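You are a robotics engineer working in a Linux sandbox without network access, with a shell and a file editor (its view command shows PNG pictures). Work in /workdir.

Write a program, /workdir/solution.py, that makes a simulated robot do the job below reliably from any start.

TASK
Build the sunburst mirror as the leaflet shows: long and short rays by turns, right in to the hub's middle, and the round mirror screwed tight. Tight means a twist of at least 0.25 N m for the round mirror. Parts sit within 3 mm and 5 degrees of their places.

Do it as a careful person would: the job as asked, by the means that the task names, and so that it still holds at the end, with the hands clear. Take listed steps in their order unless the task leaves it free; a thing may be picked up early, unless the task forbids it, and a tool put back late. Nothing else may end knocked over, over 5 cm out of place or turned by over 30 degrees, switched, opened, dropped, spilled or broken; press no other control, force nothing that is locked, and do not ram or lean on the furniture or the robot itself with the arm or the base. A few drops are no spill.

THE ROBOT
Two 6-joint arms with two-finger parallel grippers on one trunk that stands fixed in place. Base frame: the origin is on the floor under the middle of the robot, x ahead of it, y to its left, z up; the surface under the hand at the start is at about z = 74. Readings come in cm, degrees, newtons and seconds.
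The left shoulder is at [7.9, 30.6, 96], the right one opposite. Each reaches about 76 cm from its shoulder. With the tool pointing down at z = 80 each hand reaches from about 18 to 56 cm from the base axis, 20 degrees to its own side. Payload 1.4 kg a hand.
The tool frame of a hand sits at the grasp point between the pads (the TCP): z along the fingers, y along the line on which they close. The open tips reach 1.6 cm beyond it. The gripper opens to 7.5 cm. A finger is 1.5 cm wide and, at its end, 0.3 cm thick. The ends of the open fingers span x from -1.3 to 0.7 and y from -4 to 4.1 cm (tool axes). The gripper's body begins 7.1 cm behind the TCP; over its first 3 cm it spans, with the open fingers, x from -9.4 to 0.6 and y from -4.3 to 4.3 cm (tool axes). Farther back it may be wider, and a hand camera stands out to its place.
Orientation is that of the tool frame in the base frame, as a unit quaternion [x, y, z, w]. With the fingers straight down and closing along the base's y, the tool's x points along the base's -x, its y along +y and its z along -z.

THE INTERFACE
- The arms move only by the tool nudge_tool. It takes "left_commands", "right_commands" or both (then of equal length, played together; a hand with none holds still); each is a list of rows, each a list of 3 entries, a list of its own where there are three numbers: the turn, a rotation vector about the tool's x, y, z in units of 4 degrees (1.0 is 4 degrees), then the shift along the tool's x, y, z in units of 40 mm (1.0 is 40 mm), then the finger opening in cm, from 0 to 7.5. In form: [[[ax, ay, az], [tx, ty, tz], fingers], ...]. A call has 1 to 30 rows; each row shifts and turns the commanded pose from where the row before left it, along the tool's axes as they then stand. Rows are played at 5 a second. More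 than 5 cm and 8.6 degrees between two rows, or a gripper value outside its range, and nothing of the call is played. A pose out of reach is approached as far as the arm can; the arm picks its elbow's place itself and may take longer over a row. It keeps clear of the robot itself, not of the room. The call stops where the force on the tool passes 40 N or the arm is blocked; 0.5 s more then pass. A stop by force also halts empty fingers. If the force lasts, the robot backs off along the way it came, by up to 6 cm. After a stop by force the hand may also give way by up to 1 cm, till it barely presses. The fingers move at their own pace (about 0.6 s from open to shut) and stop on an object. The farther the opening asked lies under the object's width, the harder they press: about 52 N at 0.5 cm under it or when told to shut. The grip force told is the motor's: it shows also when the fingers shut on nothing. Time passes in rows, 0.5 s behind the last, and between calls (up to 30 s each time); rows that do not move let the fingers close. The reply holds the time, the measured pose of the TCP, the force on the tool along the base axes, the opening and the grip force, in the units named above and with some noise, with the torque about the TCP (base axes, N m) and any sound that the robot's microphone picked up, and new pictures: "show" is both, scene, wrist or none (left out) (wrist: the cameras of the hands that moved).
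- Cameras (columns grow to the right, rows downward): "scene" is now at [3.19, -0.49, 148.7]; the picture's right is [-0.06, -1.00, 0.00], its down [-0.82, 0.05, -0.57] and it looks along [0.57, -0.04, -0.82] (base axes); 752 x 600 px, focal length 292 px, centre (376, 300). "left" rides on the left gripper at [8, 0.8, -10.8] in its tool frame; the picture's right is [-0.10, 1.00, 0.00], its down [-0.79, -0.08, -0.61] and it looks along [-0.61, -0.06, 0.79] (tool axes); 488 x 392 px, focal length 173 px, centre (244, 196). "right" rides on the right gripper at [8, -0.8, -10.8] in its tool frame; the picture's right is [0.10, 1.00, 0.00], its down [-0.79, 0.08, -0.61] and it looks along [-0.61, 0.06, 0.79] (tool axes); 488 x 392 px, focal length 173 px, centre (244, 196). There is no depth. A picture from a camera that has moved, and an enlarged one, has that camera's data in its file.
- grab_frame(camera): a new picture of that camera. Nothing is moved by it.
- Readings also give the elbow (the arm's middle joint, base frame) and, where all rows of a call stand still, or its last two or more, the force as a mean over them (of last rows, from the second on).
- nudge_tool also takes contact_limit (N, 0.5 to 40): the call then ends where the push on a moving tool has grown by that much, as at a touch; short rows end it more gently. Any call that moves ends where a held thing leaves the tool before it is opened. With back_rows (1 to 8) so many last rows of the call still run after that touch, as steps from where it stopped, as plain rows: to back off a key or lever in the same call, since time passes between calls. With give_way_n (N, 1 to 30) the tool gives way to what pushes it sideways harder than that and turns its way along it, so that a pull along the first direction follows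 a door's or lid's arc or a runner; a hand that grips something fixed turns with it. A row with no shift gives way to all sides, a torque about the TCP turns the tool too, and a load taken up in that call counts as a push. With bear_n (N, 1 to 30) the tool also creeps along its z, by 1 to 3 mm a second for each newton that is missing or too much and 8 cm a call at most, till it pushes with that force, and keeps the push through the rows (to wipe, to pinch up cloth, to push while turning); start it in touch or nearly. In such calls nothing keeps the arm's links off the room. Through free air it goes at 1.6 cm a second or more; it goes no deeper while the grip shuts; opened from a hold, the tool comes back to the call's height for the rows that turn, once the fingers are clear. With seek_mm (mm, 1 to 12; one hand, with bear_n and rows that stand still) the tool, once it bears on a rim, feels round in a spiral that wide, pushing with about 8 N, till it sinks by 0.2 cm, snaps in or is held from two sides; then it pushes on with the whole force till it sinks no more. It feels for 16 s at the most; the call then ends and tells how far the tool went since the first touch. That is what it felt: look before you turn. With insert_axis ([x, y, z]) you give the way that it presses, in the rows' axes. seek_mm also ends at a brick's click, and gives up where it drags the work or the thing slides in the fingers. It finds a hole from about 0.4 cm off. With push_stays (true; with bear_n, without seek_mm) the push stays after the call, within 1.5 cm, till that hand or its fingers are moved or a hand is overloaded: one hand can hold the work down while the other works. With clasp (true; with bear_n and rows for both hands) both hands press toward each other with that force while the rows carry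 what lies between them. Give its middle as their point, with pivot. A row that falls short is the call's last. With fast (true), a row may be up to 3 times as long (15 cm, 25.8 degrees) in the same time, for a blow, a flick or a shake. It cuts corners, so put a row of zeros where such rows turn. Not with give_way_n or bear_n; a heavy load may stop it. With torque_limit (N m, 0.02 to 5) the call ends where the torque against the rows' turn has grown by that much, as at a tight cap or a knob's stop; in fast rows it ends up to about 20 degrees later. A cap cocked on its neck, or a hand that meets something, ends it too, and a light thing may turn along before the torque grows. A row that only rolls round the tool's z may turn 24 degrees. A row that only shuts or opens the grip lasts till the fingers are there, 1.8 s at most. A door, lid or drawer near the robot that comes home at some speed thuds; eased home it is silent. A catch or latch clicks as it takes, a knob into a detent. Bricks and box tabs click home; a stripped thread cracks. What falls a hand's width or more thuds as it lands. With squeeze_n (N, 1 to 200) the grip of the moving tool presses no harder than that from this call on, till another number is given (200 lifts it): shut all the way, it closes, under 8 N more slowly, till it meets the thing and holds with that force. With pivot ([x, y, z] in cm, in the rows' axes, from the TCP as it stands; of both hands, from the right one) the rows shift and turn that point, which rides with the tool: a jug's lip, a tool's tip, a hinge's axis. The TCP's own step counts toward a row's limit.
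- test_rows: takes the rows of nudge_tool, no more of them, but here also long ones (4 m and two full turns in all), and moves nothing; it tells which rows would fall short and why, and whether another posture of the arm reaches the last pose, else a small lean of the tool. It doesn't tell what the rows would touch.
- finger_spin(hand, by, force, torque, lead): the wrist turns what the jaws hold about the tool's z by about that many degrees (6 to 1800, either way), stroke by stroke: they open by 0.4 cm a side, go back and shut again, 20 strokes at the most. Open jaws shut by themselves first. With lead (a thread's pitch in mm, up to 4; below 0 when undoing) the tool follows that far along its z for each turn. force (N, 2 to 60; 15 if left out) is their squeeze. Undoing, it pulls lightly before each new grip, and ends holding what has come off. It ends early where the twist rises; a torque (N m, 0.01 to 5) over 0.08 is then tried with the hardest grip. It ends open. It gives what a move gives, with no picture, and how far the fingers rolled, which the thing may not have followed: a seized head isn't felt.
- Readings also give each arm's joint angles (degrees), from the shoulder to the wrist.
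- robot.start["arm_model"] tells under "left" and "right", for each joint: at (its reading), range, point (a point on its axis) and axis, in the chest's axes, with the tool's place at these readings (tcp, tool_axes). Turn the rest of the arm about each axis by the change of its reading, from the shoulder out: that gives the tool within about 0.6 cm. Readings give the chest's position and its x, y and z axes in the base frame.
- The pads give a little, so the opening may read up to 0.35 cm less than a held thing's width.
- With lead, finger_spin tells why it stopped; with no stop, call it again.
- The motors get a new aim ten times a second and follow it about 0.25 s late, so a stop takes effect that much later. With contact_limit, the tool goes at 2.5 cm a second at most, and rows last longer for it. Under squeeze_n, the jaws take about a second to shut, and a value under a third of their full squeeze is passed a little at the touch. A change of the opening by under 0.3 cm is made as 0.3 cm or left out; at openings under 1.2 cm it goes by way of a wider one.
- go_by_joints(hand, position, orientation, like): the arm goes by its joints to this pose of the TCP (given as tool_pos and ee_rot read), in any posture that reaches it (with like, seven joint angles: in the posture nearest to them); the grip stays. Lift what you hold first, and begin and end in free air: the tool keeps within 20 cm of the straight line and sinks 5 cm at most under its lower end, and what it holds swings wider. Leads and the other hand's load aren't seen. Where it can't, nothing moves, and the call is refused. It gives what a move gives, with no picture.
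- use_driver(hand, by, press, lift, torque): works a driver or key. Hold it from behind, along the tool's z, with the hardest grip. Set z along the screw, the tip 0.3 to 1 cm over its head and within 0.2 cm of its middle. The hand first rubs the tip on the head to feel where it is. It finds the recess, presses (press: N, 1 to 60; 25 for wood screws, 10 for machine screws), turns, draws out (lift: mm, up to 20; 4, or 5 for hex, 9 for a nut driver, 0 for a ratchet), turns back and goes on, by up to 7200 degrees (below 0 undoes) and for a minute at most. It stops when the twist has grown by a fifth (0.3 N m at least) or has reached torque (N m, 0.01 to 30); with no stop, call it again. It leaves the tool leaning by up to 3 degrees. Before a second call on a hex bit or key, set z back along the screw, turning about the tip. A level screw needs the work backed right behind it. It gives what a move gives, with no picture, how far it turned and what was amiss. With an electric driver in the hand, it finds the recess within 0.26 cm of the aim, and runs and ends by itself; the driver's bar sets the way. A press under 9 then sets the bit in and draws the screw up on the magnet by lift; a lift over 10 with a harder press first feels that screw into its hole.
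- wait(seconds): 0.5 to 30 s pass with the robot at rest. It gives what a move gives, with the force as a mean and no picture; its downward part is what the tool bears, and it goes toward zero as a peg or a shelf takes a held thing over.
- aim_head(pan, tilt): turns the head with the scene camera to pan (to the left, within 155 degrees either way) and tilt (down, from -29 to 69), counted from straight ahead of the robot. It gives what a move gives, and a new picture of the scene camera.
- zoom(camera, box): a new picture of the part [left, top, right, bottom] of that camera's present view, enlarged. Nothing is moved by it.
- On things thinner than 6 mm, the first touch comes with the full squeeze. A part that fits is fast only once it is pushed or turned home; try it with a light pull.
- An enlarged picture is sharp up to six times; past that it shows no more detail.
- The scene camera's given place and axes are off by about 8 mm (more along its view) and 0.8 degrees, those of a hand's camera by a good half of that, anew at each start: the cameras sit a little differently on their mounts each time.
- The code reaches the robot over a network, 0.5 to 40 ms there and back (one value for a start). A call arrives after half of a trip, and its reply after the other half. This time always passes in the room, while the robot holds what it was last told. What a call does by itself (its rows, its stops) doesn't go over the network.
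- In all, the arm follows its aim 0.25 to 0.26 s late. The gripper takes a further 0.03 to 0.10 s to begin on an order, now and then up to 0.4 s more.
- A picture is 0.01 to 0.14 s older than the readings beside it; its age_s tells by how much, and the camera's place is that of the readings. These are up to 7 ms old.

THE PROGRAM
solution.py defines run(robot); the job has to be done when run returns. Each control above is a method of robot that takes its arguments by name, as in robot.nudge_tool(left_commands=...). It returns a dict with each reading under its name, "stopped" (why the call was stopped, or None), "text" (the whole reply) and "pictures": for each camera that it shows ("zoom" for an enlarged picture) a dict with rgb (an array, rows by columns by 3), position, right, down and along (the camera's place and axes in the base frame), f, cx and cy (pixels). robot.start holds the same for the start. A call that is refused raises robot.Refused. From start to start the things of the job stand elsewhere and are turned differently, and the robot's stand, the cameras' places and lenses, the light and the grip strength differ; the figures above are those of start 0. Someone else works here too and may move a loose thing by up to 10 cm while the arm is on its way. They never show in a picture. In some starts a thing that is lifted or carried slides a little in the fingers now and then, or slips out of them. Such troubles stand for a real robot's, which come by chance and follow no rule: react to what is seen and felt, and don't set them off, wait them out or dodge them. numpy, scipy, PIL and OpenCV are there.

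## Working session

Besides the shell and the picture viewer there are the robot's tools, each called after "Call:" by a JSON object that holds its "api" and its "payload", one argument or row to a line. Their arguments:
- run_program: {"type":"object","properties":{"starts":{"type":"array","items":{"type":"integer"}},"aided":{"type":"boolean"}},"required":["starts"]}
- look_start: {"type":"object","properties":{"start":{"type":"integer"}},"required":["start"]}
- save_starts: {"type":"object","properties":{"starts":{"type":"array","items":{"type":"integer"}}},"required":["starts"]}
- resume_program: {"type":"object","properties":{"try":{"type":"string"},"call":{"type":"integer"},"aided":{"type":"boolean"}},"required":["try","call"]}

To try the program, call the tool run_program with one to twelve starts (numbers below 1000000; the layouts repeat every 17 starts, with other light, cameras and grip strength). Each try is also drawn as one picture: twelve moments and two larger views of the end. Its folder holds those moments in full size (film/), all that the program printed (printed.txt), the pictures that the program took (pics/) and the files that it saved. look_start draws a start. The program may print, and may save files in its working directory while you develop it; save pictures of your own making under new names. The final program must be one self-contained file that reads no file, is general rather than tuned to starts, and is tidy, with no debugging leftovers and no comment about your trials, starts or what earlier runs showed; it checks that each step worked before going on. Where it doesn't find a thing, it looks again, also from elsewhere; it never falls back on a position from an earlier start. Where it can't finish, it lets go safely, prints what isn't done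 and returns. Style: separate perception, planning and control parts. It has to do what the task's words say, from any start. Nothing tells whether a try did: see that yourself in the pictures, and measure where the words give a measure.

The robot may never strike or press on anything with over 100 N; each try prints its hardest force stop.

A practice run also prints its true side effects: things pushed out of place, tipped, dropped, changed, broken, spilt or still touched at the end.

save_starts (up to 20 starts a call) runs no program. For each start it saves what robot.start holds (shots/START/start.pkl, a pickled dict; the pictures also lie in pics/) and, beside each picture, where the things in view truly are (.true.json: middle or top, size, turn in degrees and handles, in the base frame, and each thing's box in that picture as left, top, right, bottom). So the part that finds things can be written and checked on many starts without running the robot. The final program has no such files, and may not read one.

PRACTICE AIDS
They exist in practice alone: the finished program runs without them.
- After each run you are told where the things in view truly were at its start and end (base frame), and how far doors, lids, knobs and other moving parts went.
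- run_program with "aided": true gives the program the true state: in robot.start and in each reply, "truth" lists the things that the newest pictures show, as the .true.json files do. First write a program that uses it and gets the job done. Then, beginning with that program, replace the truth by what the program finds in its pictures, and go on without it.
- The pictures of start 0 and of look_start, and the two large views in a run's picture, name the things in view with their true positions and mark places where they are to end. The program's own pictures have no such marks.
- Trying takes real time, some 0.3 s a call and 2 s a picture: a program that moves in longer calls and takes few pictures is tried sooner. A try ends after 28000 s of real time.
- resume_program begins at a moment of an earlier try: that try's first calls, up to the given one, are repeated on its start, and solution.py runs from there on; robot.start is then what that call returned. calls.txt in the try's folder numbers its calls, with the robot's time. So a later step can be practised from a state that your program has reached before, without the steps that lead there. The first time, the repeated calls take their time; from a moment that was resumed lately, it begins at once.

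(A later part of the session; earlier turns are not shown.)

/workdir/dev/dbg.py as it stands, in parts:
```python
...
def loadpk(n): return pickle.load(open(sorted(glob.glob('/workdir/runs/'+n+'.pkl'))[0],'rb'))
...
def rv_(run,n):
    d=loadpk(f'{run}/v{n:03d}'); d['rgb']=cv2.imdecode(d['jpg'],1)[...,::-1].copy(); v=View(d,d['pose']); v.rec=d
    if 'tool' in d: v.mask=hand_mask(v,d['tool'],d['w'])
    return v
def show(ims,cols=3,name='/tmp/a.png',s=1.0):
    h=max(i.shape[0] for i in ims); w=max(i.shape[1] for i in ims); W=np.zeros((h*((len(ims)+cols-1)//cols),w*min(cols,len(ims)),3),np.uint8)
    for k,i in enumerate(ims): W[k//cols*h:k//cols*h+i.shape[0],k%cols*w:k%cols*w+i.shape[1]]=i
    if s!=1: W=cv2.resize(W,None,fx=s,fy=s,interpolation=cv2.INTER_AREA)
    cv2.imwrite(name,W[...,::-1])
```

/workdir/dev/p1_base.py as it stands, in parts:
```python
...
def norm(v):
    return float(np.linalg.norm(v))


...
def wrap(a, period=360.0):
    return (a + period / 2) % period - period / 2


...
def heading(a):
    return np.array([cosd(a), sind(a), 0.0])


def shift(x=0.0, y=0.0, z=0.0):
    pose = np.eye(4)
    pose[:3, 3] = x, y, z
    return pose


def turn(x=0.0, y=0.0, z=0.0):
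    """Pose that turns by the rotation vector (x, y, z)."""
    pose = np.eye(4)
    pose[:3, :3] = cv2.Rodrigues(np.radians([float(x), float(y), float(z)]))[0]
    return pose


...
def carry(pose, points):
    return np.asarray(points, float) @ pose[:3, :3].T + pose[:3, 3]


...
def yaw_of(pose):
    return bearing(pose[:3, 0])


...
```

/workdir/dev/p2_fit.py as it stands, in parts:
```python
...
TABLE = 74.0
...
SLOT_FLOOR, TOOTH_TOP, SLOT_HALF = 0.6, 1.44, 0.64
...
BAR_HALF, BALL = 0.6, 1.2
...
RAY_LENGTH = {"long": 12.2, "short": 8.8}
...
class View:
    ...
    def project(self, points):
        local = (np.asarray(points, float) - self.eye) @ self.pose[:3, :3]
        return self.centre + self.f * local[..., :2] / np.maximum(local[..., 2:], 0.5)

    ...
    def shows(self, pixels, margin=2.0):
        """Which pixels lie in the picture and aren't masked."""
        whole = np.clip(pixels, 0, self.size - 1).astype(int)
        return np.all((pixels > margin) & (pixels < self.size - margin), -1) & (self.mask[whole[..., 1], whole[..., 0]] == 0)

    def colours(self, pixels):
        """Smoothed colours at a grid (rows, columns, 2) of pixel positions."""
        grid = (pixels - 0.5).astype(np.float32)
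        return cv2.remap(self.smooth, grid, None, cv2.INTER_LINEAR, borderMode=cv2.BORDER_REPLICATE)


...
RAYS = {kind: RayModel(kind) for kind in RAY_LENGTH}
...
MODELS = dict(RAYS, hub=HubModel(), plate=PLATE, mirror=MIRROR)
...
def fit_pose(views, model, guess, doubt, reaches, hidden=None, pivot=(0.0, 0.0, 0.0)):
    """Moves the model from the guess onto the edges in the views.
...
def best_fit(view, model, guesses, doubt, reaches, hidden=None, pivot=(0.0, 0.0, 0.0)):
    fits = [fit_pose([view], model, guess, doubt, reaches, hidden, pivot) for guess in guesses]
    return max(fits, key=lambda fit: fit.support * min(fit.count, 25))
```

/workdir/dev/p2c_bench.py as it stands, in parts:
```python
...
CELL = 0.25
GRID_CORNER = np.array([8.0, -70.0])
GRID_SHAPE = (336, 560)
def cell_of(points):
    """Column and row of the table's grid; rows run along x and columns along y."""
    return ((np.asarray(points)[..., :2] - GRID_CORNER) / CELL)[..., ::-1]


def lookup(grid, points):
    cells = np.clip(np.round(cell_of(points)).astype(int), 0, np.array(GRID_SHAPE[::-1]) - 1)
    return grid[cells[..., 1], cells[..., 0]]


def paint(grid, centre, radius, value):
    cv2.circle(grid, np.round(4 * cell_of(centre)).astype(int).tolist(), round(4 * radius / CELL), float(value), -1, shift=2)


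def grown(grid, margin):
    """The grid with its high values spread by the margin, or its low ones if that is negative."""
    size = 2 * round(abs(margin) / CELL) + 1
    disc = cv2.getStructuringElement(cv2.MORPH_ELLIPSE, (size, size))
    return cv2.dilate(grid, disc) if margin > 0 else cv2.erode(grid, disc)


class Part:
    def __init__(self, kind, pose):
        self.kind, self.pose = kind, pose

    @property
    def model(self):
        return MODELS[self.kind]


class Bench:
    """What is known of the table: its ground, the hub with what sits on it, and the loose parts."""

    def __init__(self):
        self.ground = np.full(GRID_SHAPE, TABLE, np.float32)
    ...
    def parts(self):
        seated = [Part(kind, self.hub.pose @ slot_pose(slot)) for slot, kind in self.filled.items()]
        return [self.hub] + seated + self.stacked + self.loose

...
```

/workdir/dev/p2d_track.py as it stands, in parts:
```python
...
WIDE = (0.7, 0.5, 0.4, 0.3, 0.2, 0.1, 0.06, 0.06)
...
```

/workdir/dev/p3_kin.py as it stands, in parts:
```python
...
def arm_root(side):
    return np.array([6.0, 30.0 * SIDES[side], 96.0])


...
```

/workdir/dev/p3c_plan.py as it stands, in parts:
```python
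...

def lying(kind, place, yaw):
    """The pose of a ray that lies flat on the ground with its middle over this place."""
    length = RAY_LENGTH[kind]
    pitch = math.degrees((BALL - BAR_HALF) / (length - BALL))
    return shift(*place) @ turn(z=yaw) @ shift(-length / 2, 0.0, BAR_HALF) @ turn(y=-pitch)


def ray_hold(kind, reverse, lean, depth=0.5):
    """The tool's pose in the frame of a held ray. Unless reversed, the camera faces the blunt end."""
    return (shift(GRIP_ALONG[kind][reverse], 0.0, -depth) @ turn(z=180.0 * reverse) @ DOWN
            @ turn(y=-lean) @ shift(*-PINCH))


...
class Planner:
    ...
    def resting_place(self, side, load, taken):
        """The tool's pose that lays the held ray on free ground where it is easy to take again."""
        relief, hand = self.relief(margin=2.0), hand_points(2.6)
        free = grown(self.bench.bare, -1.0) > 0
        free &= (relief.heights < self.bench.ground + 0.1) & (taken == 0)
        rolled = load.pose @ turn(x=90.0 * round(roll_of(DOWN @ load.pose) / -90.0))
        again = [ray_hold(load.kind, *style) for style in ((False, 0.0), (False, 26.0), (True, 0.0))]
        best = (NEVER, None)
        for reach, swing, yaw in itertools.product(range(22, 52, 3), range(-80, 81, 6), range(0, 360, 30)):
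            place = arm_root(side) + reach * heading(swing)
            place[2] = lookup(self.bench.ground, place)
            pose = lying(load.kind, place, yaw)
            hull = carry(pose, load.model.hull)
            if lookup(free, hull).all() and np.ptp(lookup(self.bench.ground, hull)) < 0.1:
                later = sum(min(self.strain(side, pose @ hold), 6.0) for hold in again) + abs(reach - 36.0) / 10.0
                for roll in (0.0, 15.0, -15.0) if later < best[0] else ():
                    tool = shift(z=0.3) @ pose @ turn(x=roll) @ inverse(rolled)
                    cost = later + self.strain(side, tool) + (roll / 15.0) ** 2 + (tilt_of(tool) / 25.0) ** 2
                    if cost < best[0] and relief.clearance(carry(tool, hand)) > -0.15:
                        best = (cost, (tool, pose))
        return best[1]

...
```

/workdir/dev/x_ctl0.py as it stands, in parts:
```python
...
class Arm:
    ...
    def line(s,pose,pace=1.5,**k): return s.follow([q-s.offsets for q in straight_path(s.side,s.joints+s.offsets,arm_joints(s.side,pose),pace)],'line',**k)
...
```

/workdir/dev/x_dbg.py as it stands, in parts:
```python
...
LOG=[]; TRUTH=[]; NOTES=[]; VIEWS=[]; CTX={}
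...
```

```bash
cd /workdir/dev; python - <<'E'
s=open('p3c_plan.py').read()
a=s.index('def lying('); b=s.index('def ray_hold(')
s=s[:a]+s[b:]
open('p3c_plan.py','w').write(s)
s=open('p2c_bench.py').read()
s=s.replace('''def lookup(grid''','''def place_at(column, row, height):
    return np.array([*(GRID_CORNER + np.array([row, column]) * CELL), height])


def lookup(grid''')
s=s.replace('''class Part:''','''def lying(kind, middle, yaw, ground):
    """The pose of a ray that rests on the ground with its blunt end and its ball."""
    length = RAY_LENGTH[kind]
    blunt, ball = (lookup(ground, middle + heading(yaw) * along) for along in (0.5 - length / 2, length / 2 - BALL))
    pitch = math.degrees((ball + BALL - blunt - BAR_HALF) / (length - BALL))
    return shift(*middle[:2], blunt + BAR_HALF) @ turn(z=yaw) @ shift(-length / 2) @ turn(y=-pitch)


class Part:''')
open('p2c_bench.py','w').write(s)
s=open('p3c_plan.py').read()
s=s.replace('''            place = arm_root(side) + reach * heading(swing)
            place[2] = lookup(self.bench.ground, place)
            pose = lying(load.kind, place, yaw)
''','''            pose = lying(load.kind, arm_root(side) + reach * heading(swing), yaw, self.bench.ground)
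''').replace(" and np.ptp(lookup(self.bench.ground, hull)) < 0.1:",":")
open('p3c_plan.py','w').write(s)
E
cat > p2e_survey.py <<'E'
# ---------------------------------------------------------------------------
# Perception: the survey of the table
# ---------------------------------------------------------------------------

MAP_LEVEL = 75.4
MAT_TOP, SIGN_TOP, TALLEST = 74.8, 77.6, 101.0
STAMP = np.indices((65, 65)).transpose(1, 2, 0) * CELL - 32 * CELL


def ramp(values, low, high):
    return np.clip((values - low) / (high - low), 0.0, 1.0).astype(np.float32)


def mean_under(grid, stamp):
    return cv2.filter2D(grid, -1, (stamp / stamp.sum()).astype(np.float32), borderType=cv2.BORDER_CONSTANT)


def band(inner, outer):
    radius = np.linalg.norm(STAMP, axis=2)
    return (radius >= inner) & (radius <= outer)


def peaks(score, least, count):
    """Column and row of the highest peaks, at least 1.5 cm apart."""
    rows, columns = np.nonzero((score >= grown(score, 1.5)) & (score > least))
    return [(columns[k], rows[k]) for k in np.argsort(-score[rows, columns])[:count]]


class Survey:
    """The table as seen from above, put together from one or more views, by its colours."""

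    def __init__(self, views):
        self.views = views
        grid = np.dstack([*(np.indices(GRID_SHAPE) * CELL + GRID_CORNER[:, None, None]), np.full(GRID_SHAPE, MAP_LEVEL)])
        colours, self.seen = np.zeros((*GRID_SHAPE, 3), np.float32), np.zeros(GRID_SHAPE, bool)
        for view in views:
            pixels = view.project(grid)
            shown = view.shows(pixels)
            colours[shown] = view.colours(pixels)[shown]
            self.seen |= shown
        logs = np.log(colours + 4.0)
        tones = np.dstack([logs[..., 0] - logs[..., 1], logs[..., 2] - logs[..., 1], np.log(colours.mean(2) + 4.0)])
        woody = self.seen & (tones[..., 1] < -0.12) & (tones[..., 1] > -0.6) & (tones[..., 0] > 0.0)
        red, blue, light = (tones - np.median(tones[woody], axis=0)).transpose(2, 0, 1)
        grey = ramp(blue, 0.1, 0.2) * ramp(red, -0.45, -0.3) * self.seen
        self.gold = ramp(-blue, 0.2, 0.45) * ramp(red, -0.2, -0.1)
        self.teal = ramp(-red, 0.35, 0.6)
        self.brown = ramp(red, 0.0, 0.1) * ramp(-light, 0.25, 0.5) * (1.0 - self.gold)
        self.slate = grey * ramp(-light, 0.25, 0.45)
        self.pale = grey * ramp(light, -0.55, -0.3)
        self.silver = grey * ramp(light - grown(grown(np.where(grey > 0.5, light, -0.9).astype(np.float32), -1.5), 1.5), 0.1, 0.35)
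        self.wood = (np.abs(red) < 0.13) & (np.abs(blue) < 0.13) & (light > -0.9) & (light < 0.45) & self.seen
        self.dbg = (red, blue, light, colours)  #dbg

    def view_of(self, place):
        return min(self.views, key=lambda v: np.abs(v.project(place) / v.size - 0.5).max())

    def along_sight(self, place, height):
        """Where a thing that shows at this place of the map is, if it has this height."""
        eye = self.view_of(place).eye
        return eye + (place - eye) * (height - eye[2]) / (place[2] - eye[2])

    def footprint(self, parts, margin):
        """The cells of the map that show these parts."""
        covered = np.zeros(GRID_SHAPE, np.uint8)
        for part in parts:
            for place, (radius, rise) in zip(carry(part.pose, part.model.bulk[:, :3]), part.model.bulk[:, 3:]):
                for level in (0.0, rise):
                    paint(covered, self.along_sight(place + [0.0, 0.0, level], MAP_LEVEL), radius + margin, 1)
        return covered > 0

    def terrain(self, parts):
        """The heights of mats, signs and unknown things, and where the table is bare."""
        covered = self.footprint(parts, 0.8)
        wood = grown(grown(self.wood.astype(np.uint8), -0.5), 0.5)
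        middle = wood[:, round(cell_of([0.0, -40.0])[0]):round(cell_of([0.0, 40.0])[0])]
        front = int(np.percentile(middle.argmax(0), 25)) + 2
        table = np.maximum.accumulate(wood, axis=0)
        table[:front] = 0
        slate = grown(grown(((self.slate > 0.5) & ~covered).astype(np.uint8), -0.5), 0.5)
        slate[:front + 2] = 0
        count, labels = cv2.connectedComponents(grown(slate, 1.5))
        ground = np.full(GRID_SHAPE, TABLE, np.float32)
        for label in range(1, count):
            rows, columns = np.nonzero((labels == label) & (slate > 0))
            box = cv2.minAreaRect(np.stack([columns, rows], 1).astype(np.float32))
            if 18.0 < min(box[1]) * CELL and max(box[1]) * CELL < 40.0:
                corners = np.array([self.along_sight(place_at(*c, MAP_LEVEL), MAT_TOP) for c in cv2.boxPoints(box)])
                cv2.fillConvexPoly(ground, np.round(cell_of(corners)).astype(np.int32), MAT_TOP)
                ends = np.round(cell_of(corners[np.argsort(corners[:, 0])[2:]] + [0.6, 0.0, 0.0])).astype(int).tolist()
                cv2.line(ground, *ends, SIGN_TOP, 2)
        near_mat = grown(ground, 1.0) > TABLE
        unknown = grown((table > 0) * ~(self.wood | covered | near_mat | ~self.seen) * np.uint8(1), -0.75)
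        unknown = grown(grown(unknown, 2.25), -1.5)
        depth = np.zeros(GRID_SHAPE[1], np.float32)
        for row, present in zip(ground, unknown):
            depth = (depth + CELL) * present
            np.maximum(row, np.minimum(TABLE + 4.0 * depth, TALLEST), out=row)
        return ground, ((table > 0) & (ground == TABLE)).astype(np.uint8)

    def find_hub(self, filled):
        score = mean_under(self.brown, band(4.4, 6.4)) - mean_under(self.brown, band(0.0, 3.0) | band(7.6, 8.0))
        for cell in peaks(score, 0.12, 3):
            place = self.along_sight(place_at(*cell, MAP_LEVEL), TABLE + TOOTH_TOP)
            fit = find_hub(self.view_of(place), shift(*place[:2], TABLE), 1.5, filled)
            if fit is not None:
                return fit
        return None

    def find_disc(self, kind, ground):
        """The plate or the mirror, wherever it lies; None if it isn't seen."""
        model = MODELS[kind]
        if kind == "plate":
            score = mean_under(self.pale, band(0.0, 6.4)) - 2.0 * mean_under(self.pale, band(7.3, 8.0))
        else:
            quarters = [band(2.4, 3.1) & (STAMP @ heading(a)[:2] > 1.9) for a in range(0, 360, 90)]
            score = np.min([mean_under(self.gold, quarter) for quarter in quarters], 0) - mean_under(self.gold, band(0.0, 1.8))
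        fits = []
        for cell in peaks(score * (ground < SIGN_TOP + 1.0), 0.05, 4):
            for base in (TABLE, MAT_TOP, TABLE + 2.0):
                place = self.along_sight(place_at(*cell, MAP_LEVEL), base + model.height) - [0.0, 0.0, model.height]
                fit = fit_pose([self.view_of(place)], model, shift(*place), [1.0, 1.0, 0.1, 1.5, 1.5, 0.01], WIDE)
                rests = abs(lookup(ground, carry(fit.pose, model.hull * 0.4)).max() - base) < 0.3
                fits.append((fit.support + 0.08 * rests, fit))
        merit, fit = max(fits, key=lambda pair: pair[0], default=(0.0, None))
        note("  disc", kind, merit, sorted(round(m, 2) for m, _ in fits))  #dbg
        return Part(kind, fit.pose) if merit > 0.55 else None

    def ray_scores(self, kind):
        """For each cell, how well a ray with its middle there suits the colours, and its yaw."""
        length, yaws, scores = RAY_LENGTH[kind], np.arange(0.0, 360.0, 6.0), []
        bar_colour, ball_colour = (self.gold, self.teal) if kind == "short" else (self.silver, self.silver)
        for yaw in yaws:
            along, across = STAMP @ heading(yaw)[:2] + length / 2, STAMP @ heading(yaw + 90.0)[:2]
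            beside = (along > 0.0) & (along < length - 2 * BALL)
            bar = mean_under(bar_colour, beside & (np.abs(across) < 0.5))
            flanks = mean_under(bar_colour, beside & (np.abs(np.abs(across) - 1.35) < 0.3))
            ball = mean_under(ball_colour, np.hypot(along - length + BALL, across) < BALL)
            scores.append(0.7 * (bar - flanks) + 0.3 * ball - 0.5 * np.maximum(0.3 - ball, 0.0))
        return np.max(scores, 0), yaws[np.argmax(scores, 0)]

    def find_rays(self, kind, count, ground, known):
        """Up to so many rays of this kind, apart from the known parts."""
        score, yaws = self.ray_scores(kind)
        score *= (ground < SIGN_TOP + 1.0) & ~self.footprint([part for part in known if part.kind == kind], 0.0)
        floor, fits = np.minimum(ground, MAT_TOP), []
        for column, row in peaks(score, 0.2, count + 12):
            spot = place_at(column, row, MAP_LEVEL)
            middle = self.along_sight(spot, lookup(floor, spot) + 1.1)
            guesses = [lying(kind, middle, yaws[row, column] + flip, floor) @ shift(along) @ turn(x=roll)
                       for flip in ((0.0, 180.0) if kind == "long" else (0.0,)) for along in (0.0, -0.8, 0.8) for roll in (0.0, 45.0)]
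            fit = best_fit(self.view_of(spot), RAYS[kind], guesses, [1.0, 1.0, 0.2, 2.0, 2.5, 5.0], WIDE[1:], None, (4.0, 0.0, 0.0))
            fits.append((fit.support + 0.5 * score[row, column], fit.pose))
            CTX.setdefault('cand', []).append((kind, spot, score[row, column], fit.support))  #dbg
        rays = []
        for merit, pose in sorted(fits, key=lambda pair: -pair[0]):
            ray = Part(kind, pose)
            if merit > 0.65 and len(rays) < count and not any(ray.overlaps(other) for other in rays + known):
                rays.append(ray)
        return rays


E
python - <<'E'
s=open('/workdir/dev/p2c_bench.py').read()
s=s.replace('''        return MODELS[self.kind]
''','''        return MODELS[self.kind]

    def overlaps(self, other):
        """Whether the other part is of this kind and takes up much the same room."""
        mine, theirs = (carry(part.pose, part.model.bulk[:, :3])[:, :2] for part in (self, other))
        return other.kind == self.kind and (np.linalg.norm(mine[:, None] - theirs, axis=2).min(1) < 0.9).mean() > 0.4
''')
open('/workdir/dev/p2c_bench.py','w').write(s)
E
cat > env.py <<'E'
import glob
CTX={}; LOG=[]; TRUTH=[]
def note(*a):
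    if CTX.get('verbose'): print(*a)
for f in sorted(glob.glob('/workdir/dev/p[123]*.py'))+['/workdir/dev/dbg.py']: exec(open(f).read())
E
cat > t29.py <<'E'
exec(open('/workdir/dev/env.py').read())
import sys,time
ims=[]
for run in sys.argv[1:]:
    V=[rv_(run,k) for k in range(4)]; t0=time.time(); CTX['cand']=[]
    S=Survey(V); g,_=S.terrain([]); h=S.find_hub(None); parts=[Part('hub',h.pose)] if h else []
    parts+=[p for p in (S.find_disc(k,g) for k in ('plate','mirror')) if p]; g,_=S.terrain(parts)
    for k in RAYS: parts+=S.find_rays(k,7,g,parts)
    g,bare=S.terrain(parts)
    T=[t for t in loadpk(run+'/truth') if 'board' not in t['name'] and 'leaf' not in t['name']]
    err=[]
    for t in T:
        k=[k for k in MODELS if k in t['name']][0]; c=[(carry(p.pose,[RAY_LENGTH[k]/2,0,0] if k in RAYS else [0,0,t['size'][2]/2]),p) for p in parts if p.kind==k]
        m=min(c,key=lambda o:norm(o[0]-t['centre']),default=None)
        err.append(np.r_[m[0]-t['centre'],wrap(yaw_of(m[1].pose)-t['yaw'])*(k in RAYS)] if m else np.full(4,99.))
    err=np.array(err); med=np.median(err,0); bad=[(t['name'],t['centre'],e.round(1)) for t,e in zip(T,err-med) if np.abs(e[:2]).max()>.9 or abs(e[2])>.5 or abs(e[3])>4]
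    print(run,len(parts),len(T),f'{time.time()-t0:.1f}s',med,bad)
    for k in RAYS:
        c=sorted([(round(s+.5*float(sc),2)) for kk,sp,sc,s in CTX['cand'] if kk==k])[::-1]; print('   ',k,c[4:9],end='')
    print()
    im=S.dbg[3].astype(np.uint8).copy(); im[bare==0]=im[bare==0]*.6; im[...,0][g>TABLE+1]=255; im[...,2][g==np.float32(MAT_TOP)]=160
    for p in parts:
        for u in cell_of(carry(p.pose,p.model.hull)): cv2.circle(im,tuple(np.round(u).astype(int).tolist()),1,(0,255,0),-1)
    ims.append(im[::-1,::-1])
show(ims,3)
E
python t29.py $(cd ../runs; ls -d 030_*)
```

```text
030_start34 17 16 5.5s [ 0.15 -1.2  -0.25 -0.11] [('slotted hub', [42.0, -12.9, 75.6], array([-0.4,  0.2,  1.2,  0.1])), ('short ray', [23.0, -28.4, 75.0], array([-0.6,  0.5,  1. , -0.1])), ('long ray', [36.8, 25.4, 76.0], array([-3.5,  1.8,  0.2,  1.1])), ('long ray', [45.3, 23.5, 76.0], array([-3.5,  0.6, -0.1,  0.4])), ('long ray', [49.5, 22.5, 76.0], array([0.9, 0.3, 0. , 1.1])), ('long ray', [53.7, 21.5, 76.0], array([1. , 0.1, 0.1, 1.8])), ('short ray', [53.4, -31.4, 76.0], array([ 0.2, -0.6,  0. , -4.7]))]
    long [1.09, 1.09, 1.08, 1.08, 1.03]    short [1.38, 1.38, 1.37, 0.74, 0.63]
030_start35 16 16 5.7s [ 0.96 -0.53 -0.28  0.  ] [('long ray', [39.9, 32.7, 76.0], array([ -0.2,  -1. ,   0. , 179. ])), ('long ray', [44.2, 32.4, 76.0], array([ -0.2,  -1. ,   0. , 178.7])), ('long ray', [48.5, 32.1, 76.0], array([ -0.2,  -1. ,   0. , 178. ]))]
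    long [1.16, 1.13, 1.12, 1.1, 1.07]    short [1.36, 1.32, 1.29, 0.83, 0.72]
030_start36 16 16 5.8s [ 0.02 -0.75 -0.22  0.23] [('slotted hub', [32.3, -6.3, 75.6], array([ 0.1,  0.1, -0.6, -0.2])), ('long ray', [21.3, 29.0, 75.8], array([   8.6,   -4. ,    0.2, -178.2])), ('long ray', [25.9, 25.1, 76.0], array([ 4. , -0.1,  0. ,  1.8])), ('long ray', [54.0, 26.5, 74.9], array([  -1.3,   -2.8,    0.6, -179.6])), ('short ray', [59.8, -28.7, 75.0], array([ -2.4,  -0.9,   0.5, 176.5]))]
    long [1.09, 1.09, 1.07, 1.06, 1.05]    short [1.27, 1.25, 0.96, 0.86, 0.83]
030_start37 17 16 6.1s [ 0.59 -1.31 -0.28 -0.83] [('long ray', [28.2, 37.5, 76.0], array([ 4.6, -0. , -0.3, -0.1])), ('short ray', [30.3, 3.9, 75.0], array([-0.3, -0. ,  1. ,  1.6])), ('short ray', [48.4, -6.3, 75.0], array([-0.5,  0.1,  0.6,  2.9])), ('long ray', [49.9, 38.3, 76.0], array([  0.2,  -1. ,   0.2, 180.7])), ('long ray', [54.3, 38.5, 76.0], array([ -0. ,  -0.9,   0.3, 179.2]))]
    long [1.27, 1.23, 1.21, 1.08, 1.08]    short [1.32, 1.32, 1.3, 0.85, 0.83]
030_start38 16 16 6.1s [ 1.84  0.33 -0.3   0.  ] [('slotted hub', [41.5, 10.7, 75.6], array([-0.3, -0.1,  0.7, -0. ])), ('long ray', [22.3, 35.4, 76.0], array([ -0.2,  -0.1,   0.1, 178.6])), ('long ray', [26.6, 35.4, 76.0], array([ -4.5,  -0.1,   0.1, 178.6])), ('long ray', [58.1, 40.6, 74.9], array([-0.4,  0.2,  1.3, -2.8])), ('short ray', [58.1, -22.4, 75.0], array([-0.2,  0.1,  0.7,  0.5]))]
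    long [1.12, 1.07, 1.05, 1.05, 1.03]    short [1.32, 1.29, 1.27, 0.94, 0.84]
030_start39 17 16 5.9s [-0.16  0.06 -0.2  -0.29] [('long ray', [31.9, 28.8, 76.0], array([ -0. ,  -0. ,   0. , 178.2])), ('short ray', [26.8, -17.1, 75.0], array([-0.2,  0.1,  0.6,  0.4])), ('long ray', [36.2, 28.6, 76.0], array([  0.,   0.,   0., 178.])), ('long ray', [40.6, 28.4, 76.0], array([  0. ,  -0. ,  -0. , 177.7])), ('long ray', [44.9, 28.2, 76.0], array([   0.1,   -1.5,   -0.1, -179.5])), ('long ray', [49.3, 27.9, 76.0], array([   0.3,   -1.5,    0.1, -177.7])), ('long ray', [62.7, 26.3, 74.9], array([-13.1,   0.1,   1.2, -60.7]))]
    long [1.1, 1.08, 1.08, 1.07, 1.06]    short [1.31, 1.28, 1.22, 0.82, 0.71]
030_start40 16 16 5.8s [-1.07 -0.61 -0.37  0.67] [('slotted hub', [47.0, 5.2, 75.6], array([-0.1, -0.1, -0.7, -0.7])), ('long ray', [27.3, 35.4, 76.0], array([ 3.8, -0.7, -0.1,  0.5])), ('long ray', [36.0, 35.4, 76.0], array([-0.6, -1.1, -0.1,  0.4])), ('long ray', [40.3, 35.4, 76.0], array([-0.7, -1.1, -0.1,  0.7])), ('long ray', [44.7, 35.4, 76.0], array([ 3.4, -0.3, -0. ,  5.6])), ('long ray', [49.0, 35.4, 76.0], array([-0.9, -0.3, -0. ,  5.6])), ('long ray', [53.4, 35.4, 76.0], array([-0.4, -2.2, -0.8, -0.5])), ('short ray', [71.0, -19.8, 75.0], array([-1.6,  0.8,  1.1,  0.3]))]
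    long [1.27, 1.21, 1.12, 1.07, 1.07]    short [1.29, 1.25, 1.2, 0.7, 0.69]
030_start41 17 16 5.8s [ 2.16 -0.23 -0.28  2.07] [('slotted hub', [46.7, -1.4, 75.6], array([-0.8,  0.5,  1.2, -2.1])), ('long ray', [28.8, 21.1, 76.0], array([  4.1,   0.3,   0. , 177. ])), ('long ray', [32.9, 22.3, 76.0], array([ -0. ,  -0.9,   0. , 177. ])), ('short ray', [31.7, -27.1, 76.0], array([-0.1,  0.2,  0. , -4.2])), ('long ray', [37.1, 23.6, 76.0], array([  0. ,  -0.9,  -0. , 177.1])), ('long ray', [41.3, 24.8, 76.0], array([  0. ,  -0.7,  -0. , 176.8])), ('long ray', [45.4, 26.1, 76.0], array([  0.2,  -0.7,  -0. , 177.3])), ('short ray', [44.7, -31.4, 76.0], array([-4.2,  0. , -0. , -3. ])), ('long ray', [49.6, 27.4, 76.0], array([  0.2,  -0.7,  -0. , 176.6])), ('short ray', [49.1, -31.4, 76.0], array([-4.2, -0. , -0. , -3.5])), ('long ray', [53.7, 28.6, 76.0], array([-0.3,  1.7,  0. ,  0.7])), ('short ray', [67.7, -33.7, 75.0], array([-0. ,  0.6,  1. ,  0.1]))]
    long [1.13, 1.12, 1.12, 1.11, 1.1]    short [1.36, 1.35, 1.3, 0.94, 0.81]
030_start42 17 16 5.7s [ 0.57  0.28 -0.26 -0.39] [('long ray', [30.0, 28.4, 75.8], array([ 12. ,  -3.3,  -0.1, -25.7])), ('long ray', [36.6, 25.4, 76.0], array([ 5.4, -0.3, -0.3, -1.7])), ('short ray', [37.3, -15.9, 75.0], array([-0.7,  0.4,  1. , -0.9])), ('long ray', [41.0, 25.4, 76.0], array([ 1. , -0.3, -0.3, -1.7])), ('long ray', [45.3, 25.4, 76.0], array([  0.7,  -0.8,   0.1, 179.1])), ('long ray', [49.7, 25.4, 76.0], array([  0.6,  -0.8,   0.2, 179.3])), ('short ray', [52.5, -15.8, 75.0], array([-0.7,  0.4,  0.8,  2. ])), ('long ray', [54.0, 25.4, 76.0], array([  0.6,  -1. ,   0.3, 179.9])), ('long ray', [58.4, 25.4, 76.0], array([  0.5,  -1. ,   0.1, 179.5]))]
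    long [1.21, 1.19, 1.18, 1.17, 1.17]    short [1.32, 1.28, 1.23, 1.01, 0.92]
```

View /tmp/a.png

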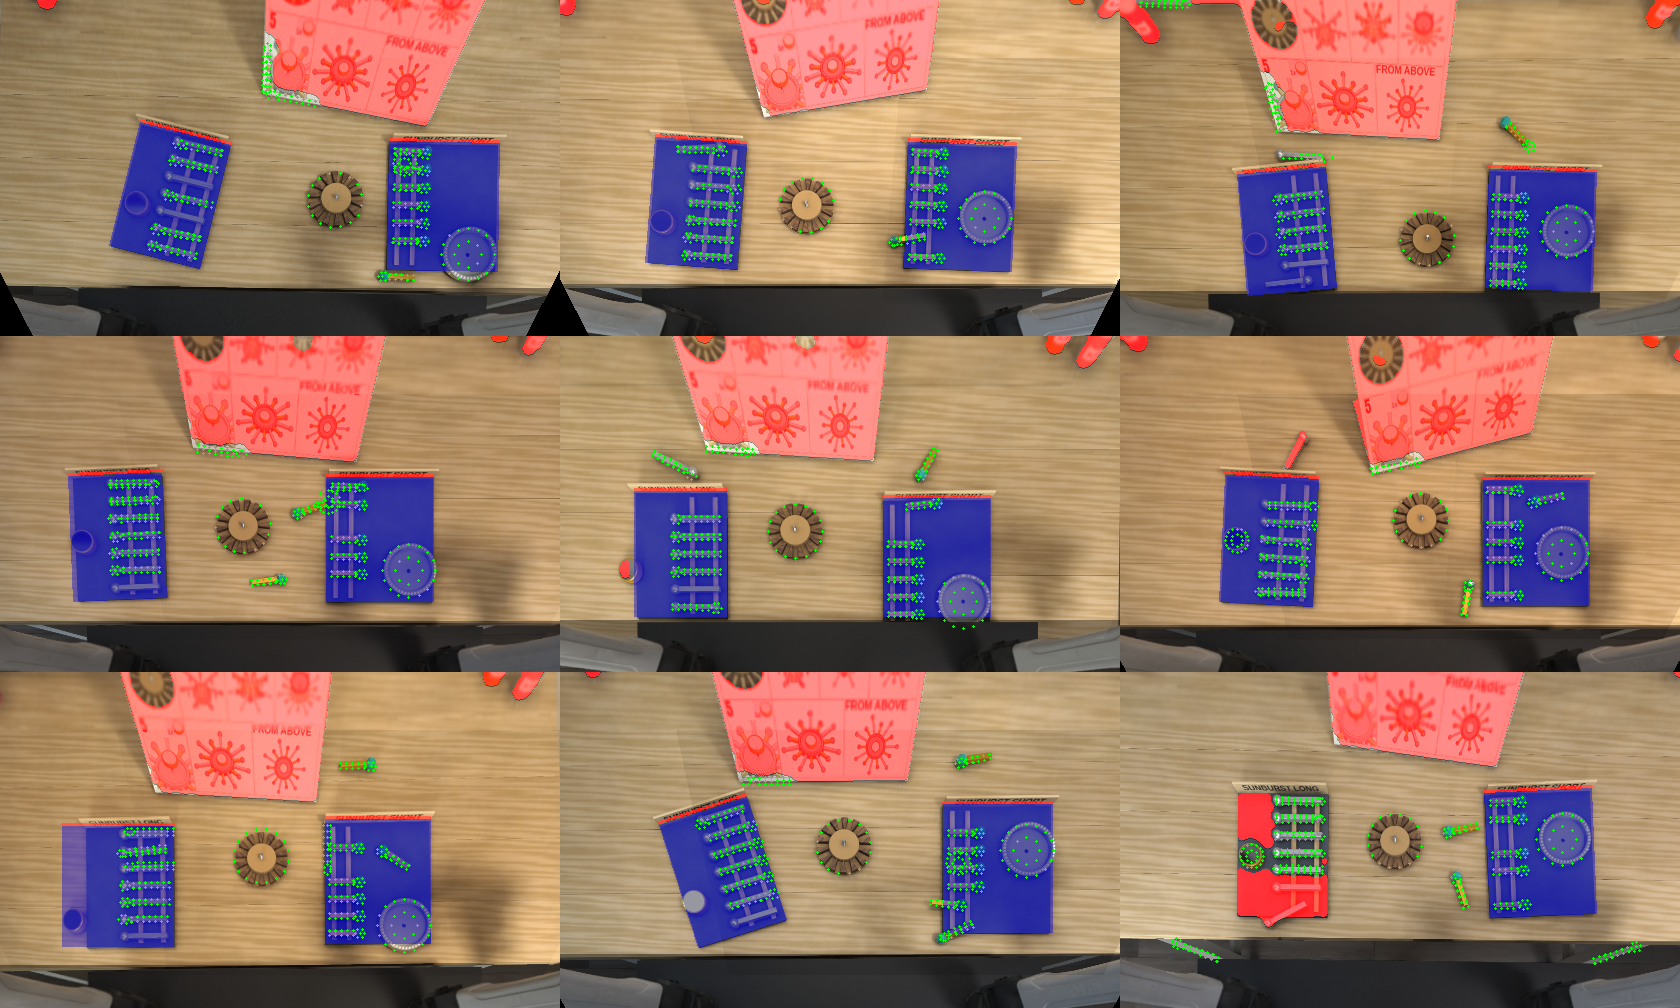

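```bash
cd /workdir; ls dev; wc -l dev/p*.py; ls runs | tail -30
```

```text
build.sh
dbg.py
e1.py
e10.py
e11.py
e12.py
e13.py
e2.py
e3.py
e4.py
e5.py
e6.py
e7.py
e7lib.py
e8.py
e9.py
e9lib.py
env.py
kin0.py
kin1.py
lib0.py
meas_hub.py
mont.py
p1_base.py
p2_fit.py
p2b_hand.py
p2c_bench.py
p2d_track.py
p2e_survey.py
p3_kin.py
p3b_calib.py
p3c_plan.py
p4_ctl.py
p5_job.py
p6_screw.py
plot.py
t1.py
t10.py
t11.py
t12.py
t13.py
t14.py
t15.py
t16.py
t17.py
t18.py
t19.py
t2.py
t20.py
t21.py
t22.py
t23.py
t24.py
t25.py
t26.py
t27.py
t28.py
t29.py
t3.py
t4.py
t5.py
t6.py
t7.py
t8.py
t9.py
v.py
x_ctl0.py
x_dbg.py
  106 dev/p1_base.py
  344 dev/p2_fit.py
   87 dev/p2b_hand.py
   77 dev/p2c_bench.py
   94 dev/p2d_track.py
  162 dev/p2e_survey.py
  121 dev/p3_kin.py
   81 dev/p3b_calib.py
  229 dev/p3c_plan.py
  204 dev/p4_ctl.py
  269 dev/p5_job.py
   49 dev/p6_screw.py
   20 dev/plot.py
 1843 total
010_start0
010_start17
011_start0
012_start0
013_start0
014_start0
015_start0
016_start0
017_start0
018_start0
019_start0
020_start0
021_start0
022_start0
023_start0
024_start0
025_start0
026_start0
027_start0
028_start0
029_start0
030_start34
030_start35
030_start36
030_start37
030_start38
030_start39
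030_start40
030_start41
030_start42
```

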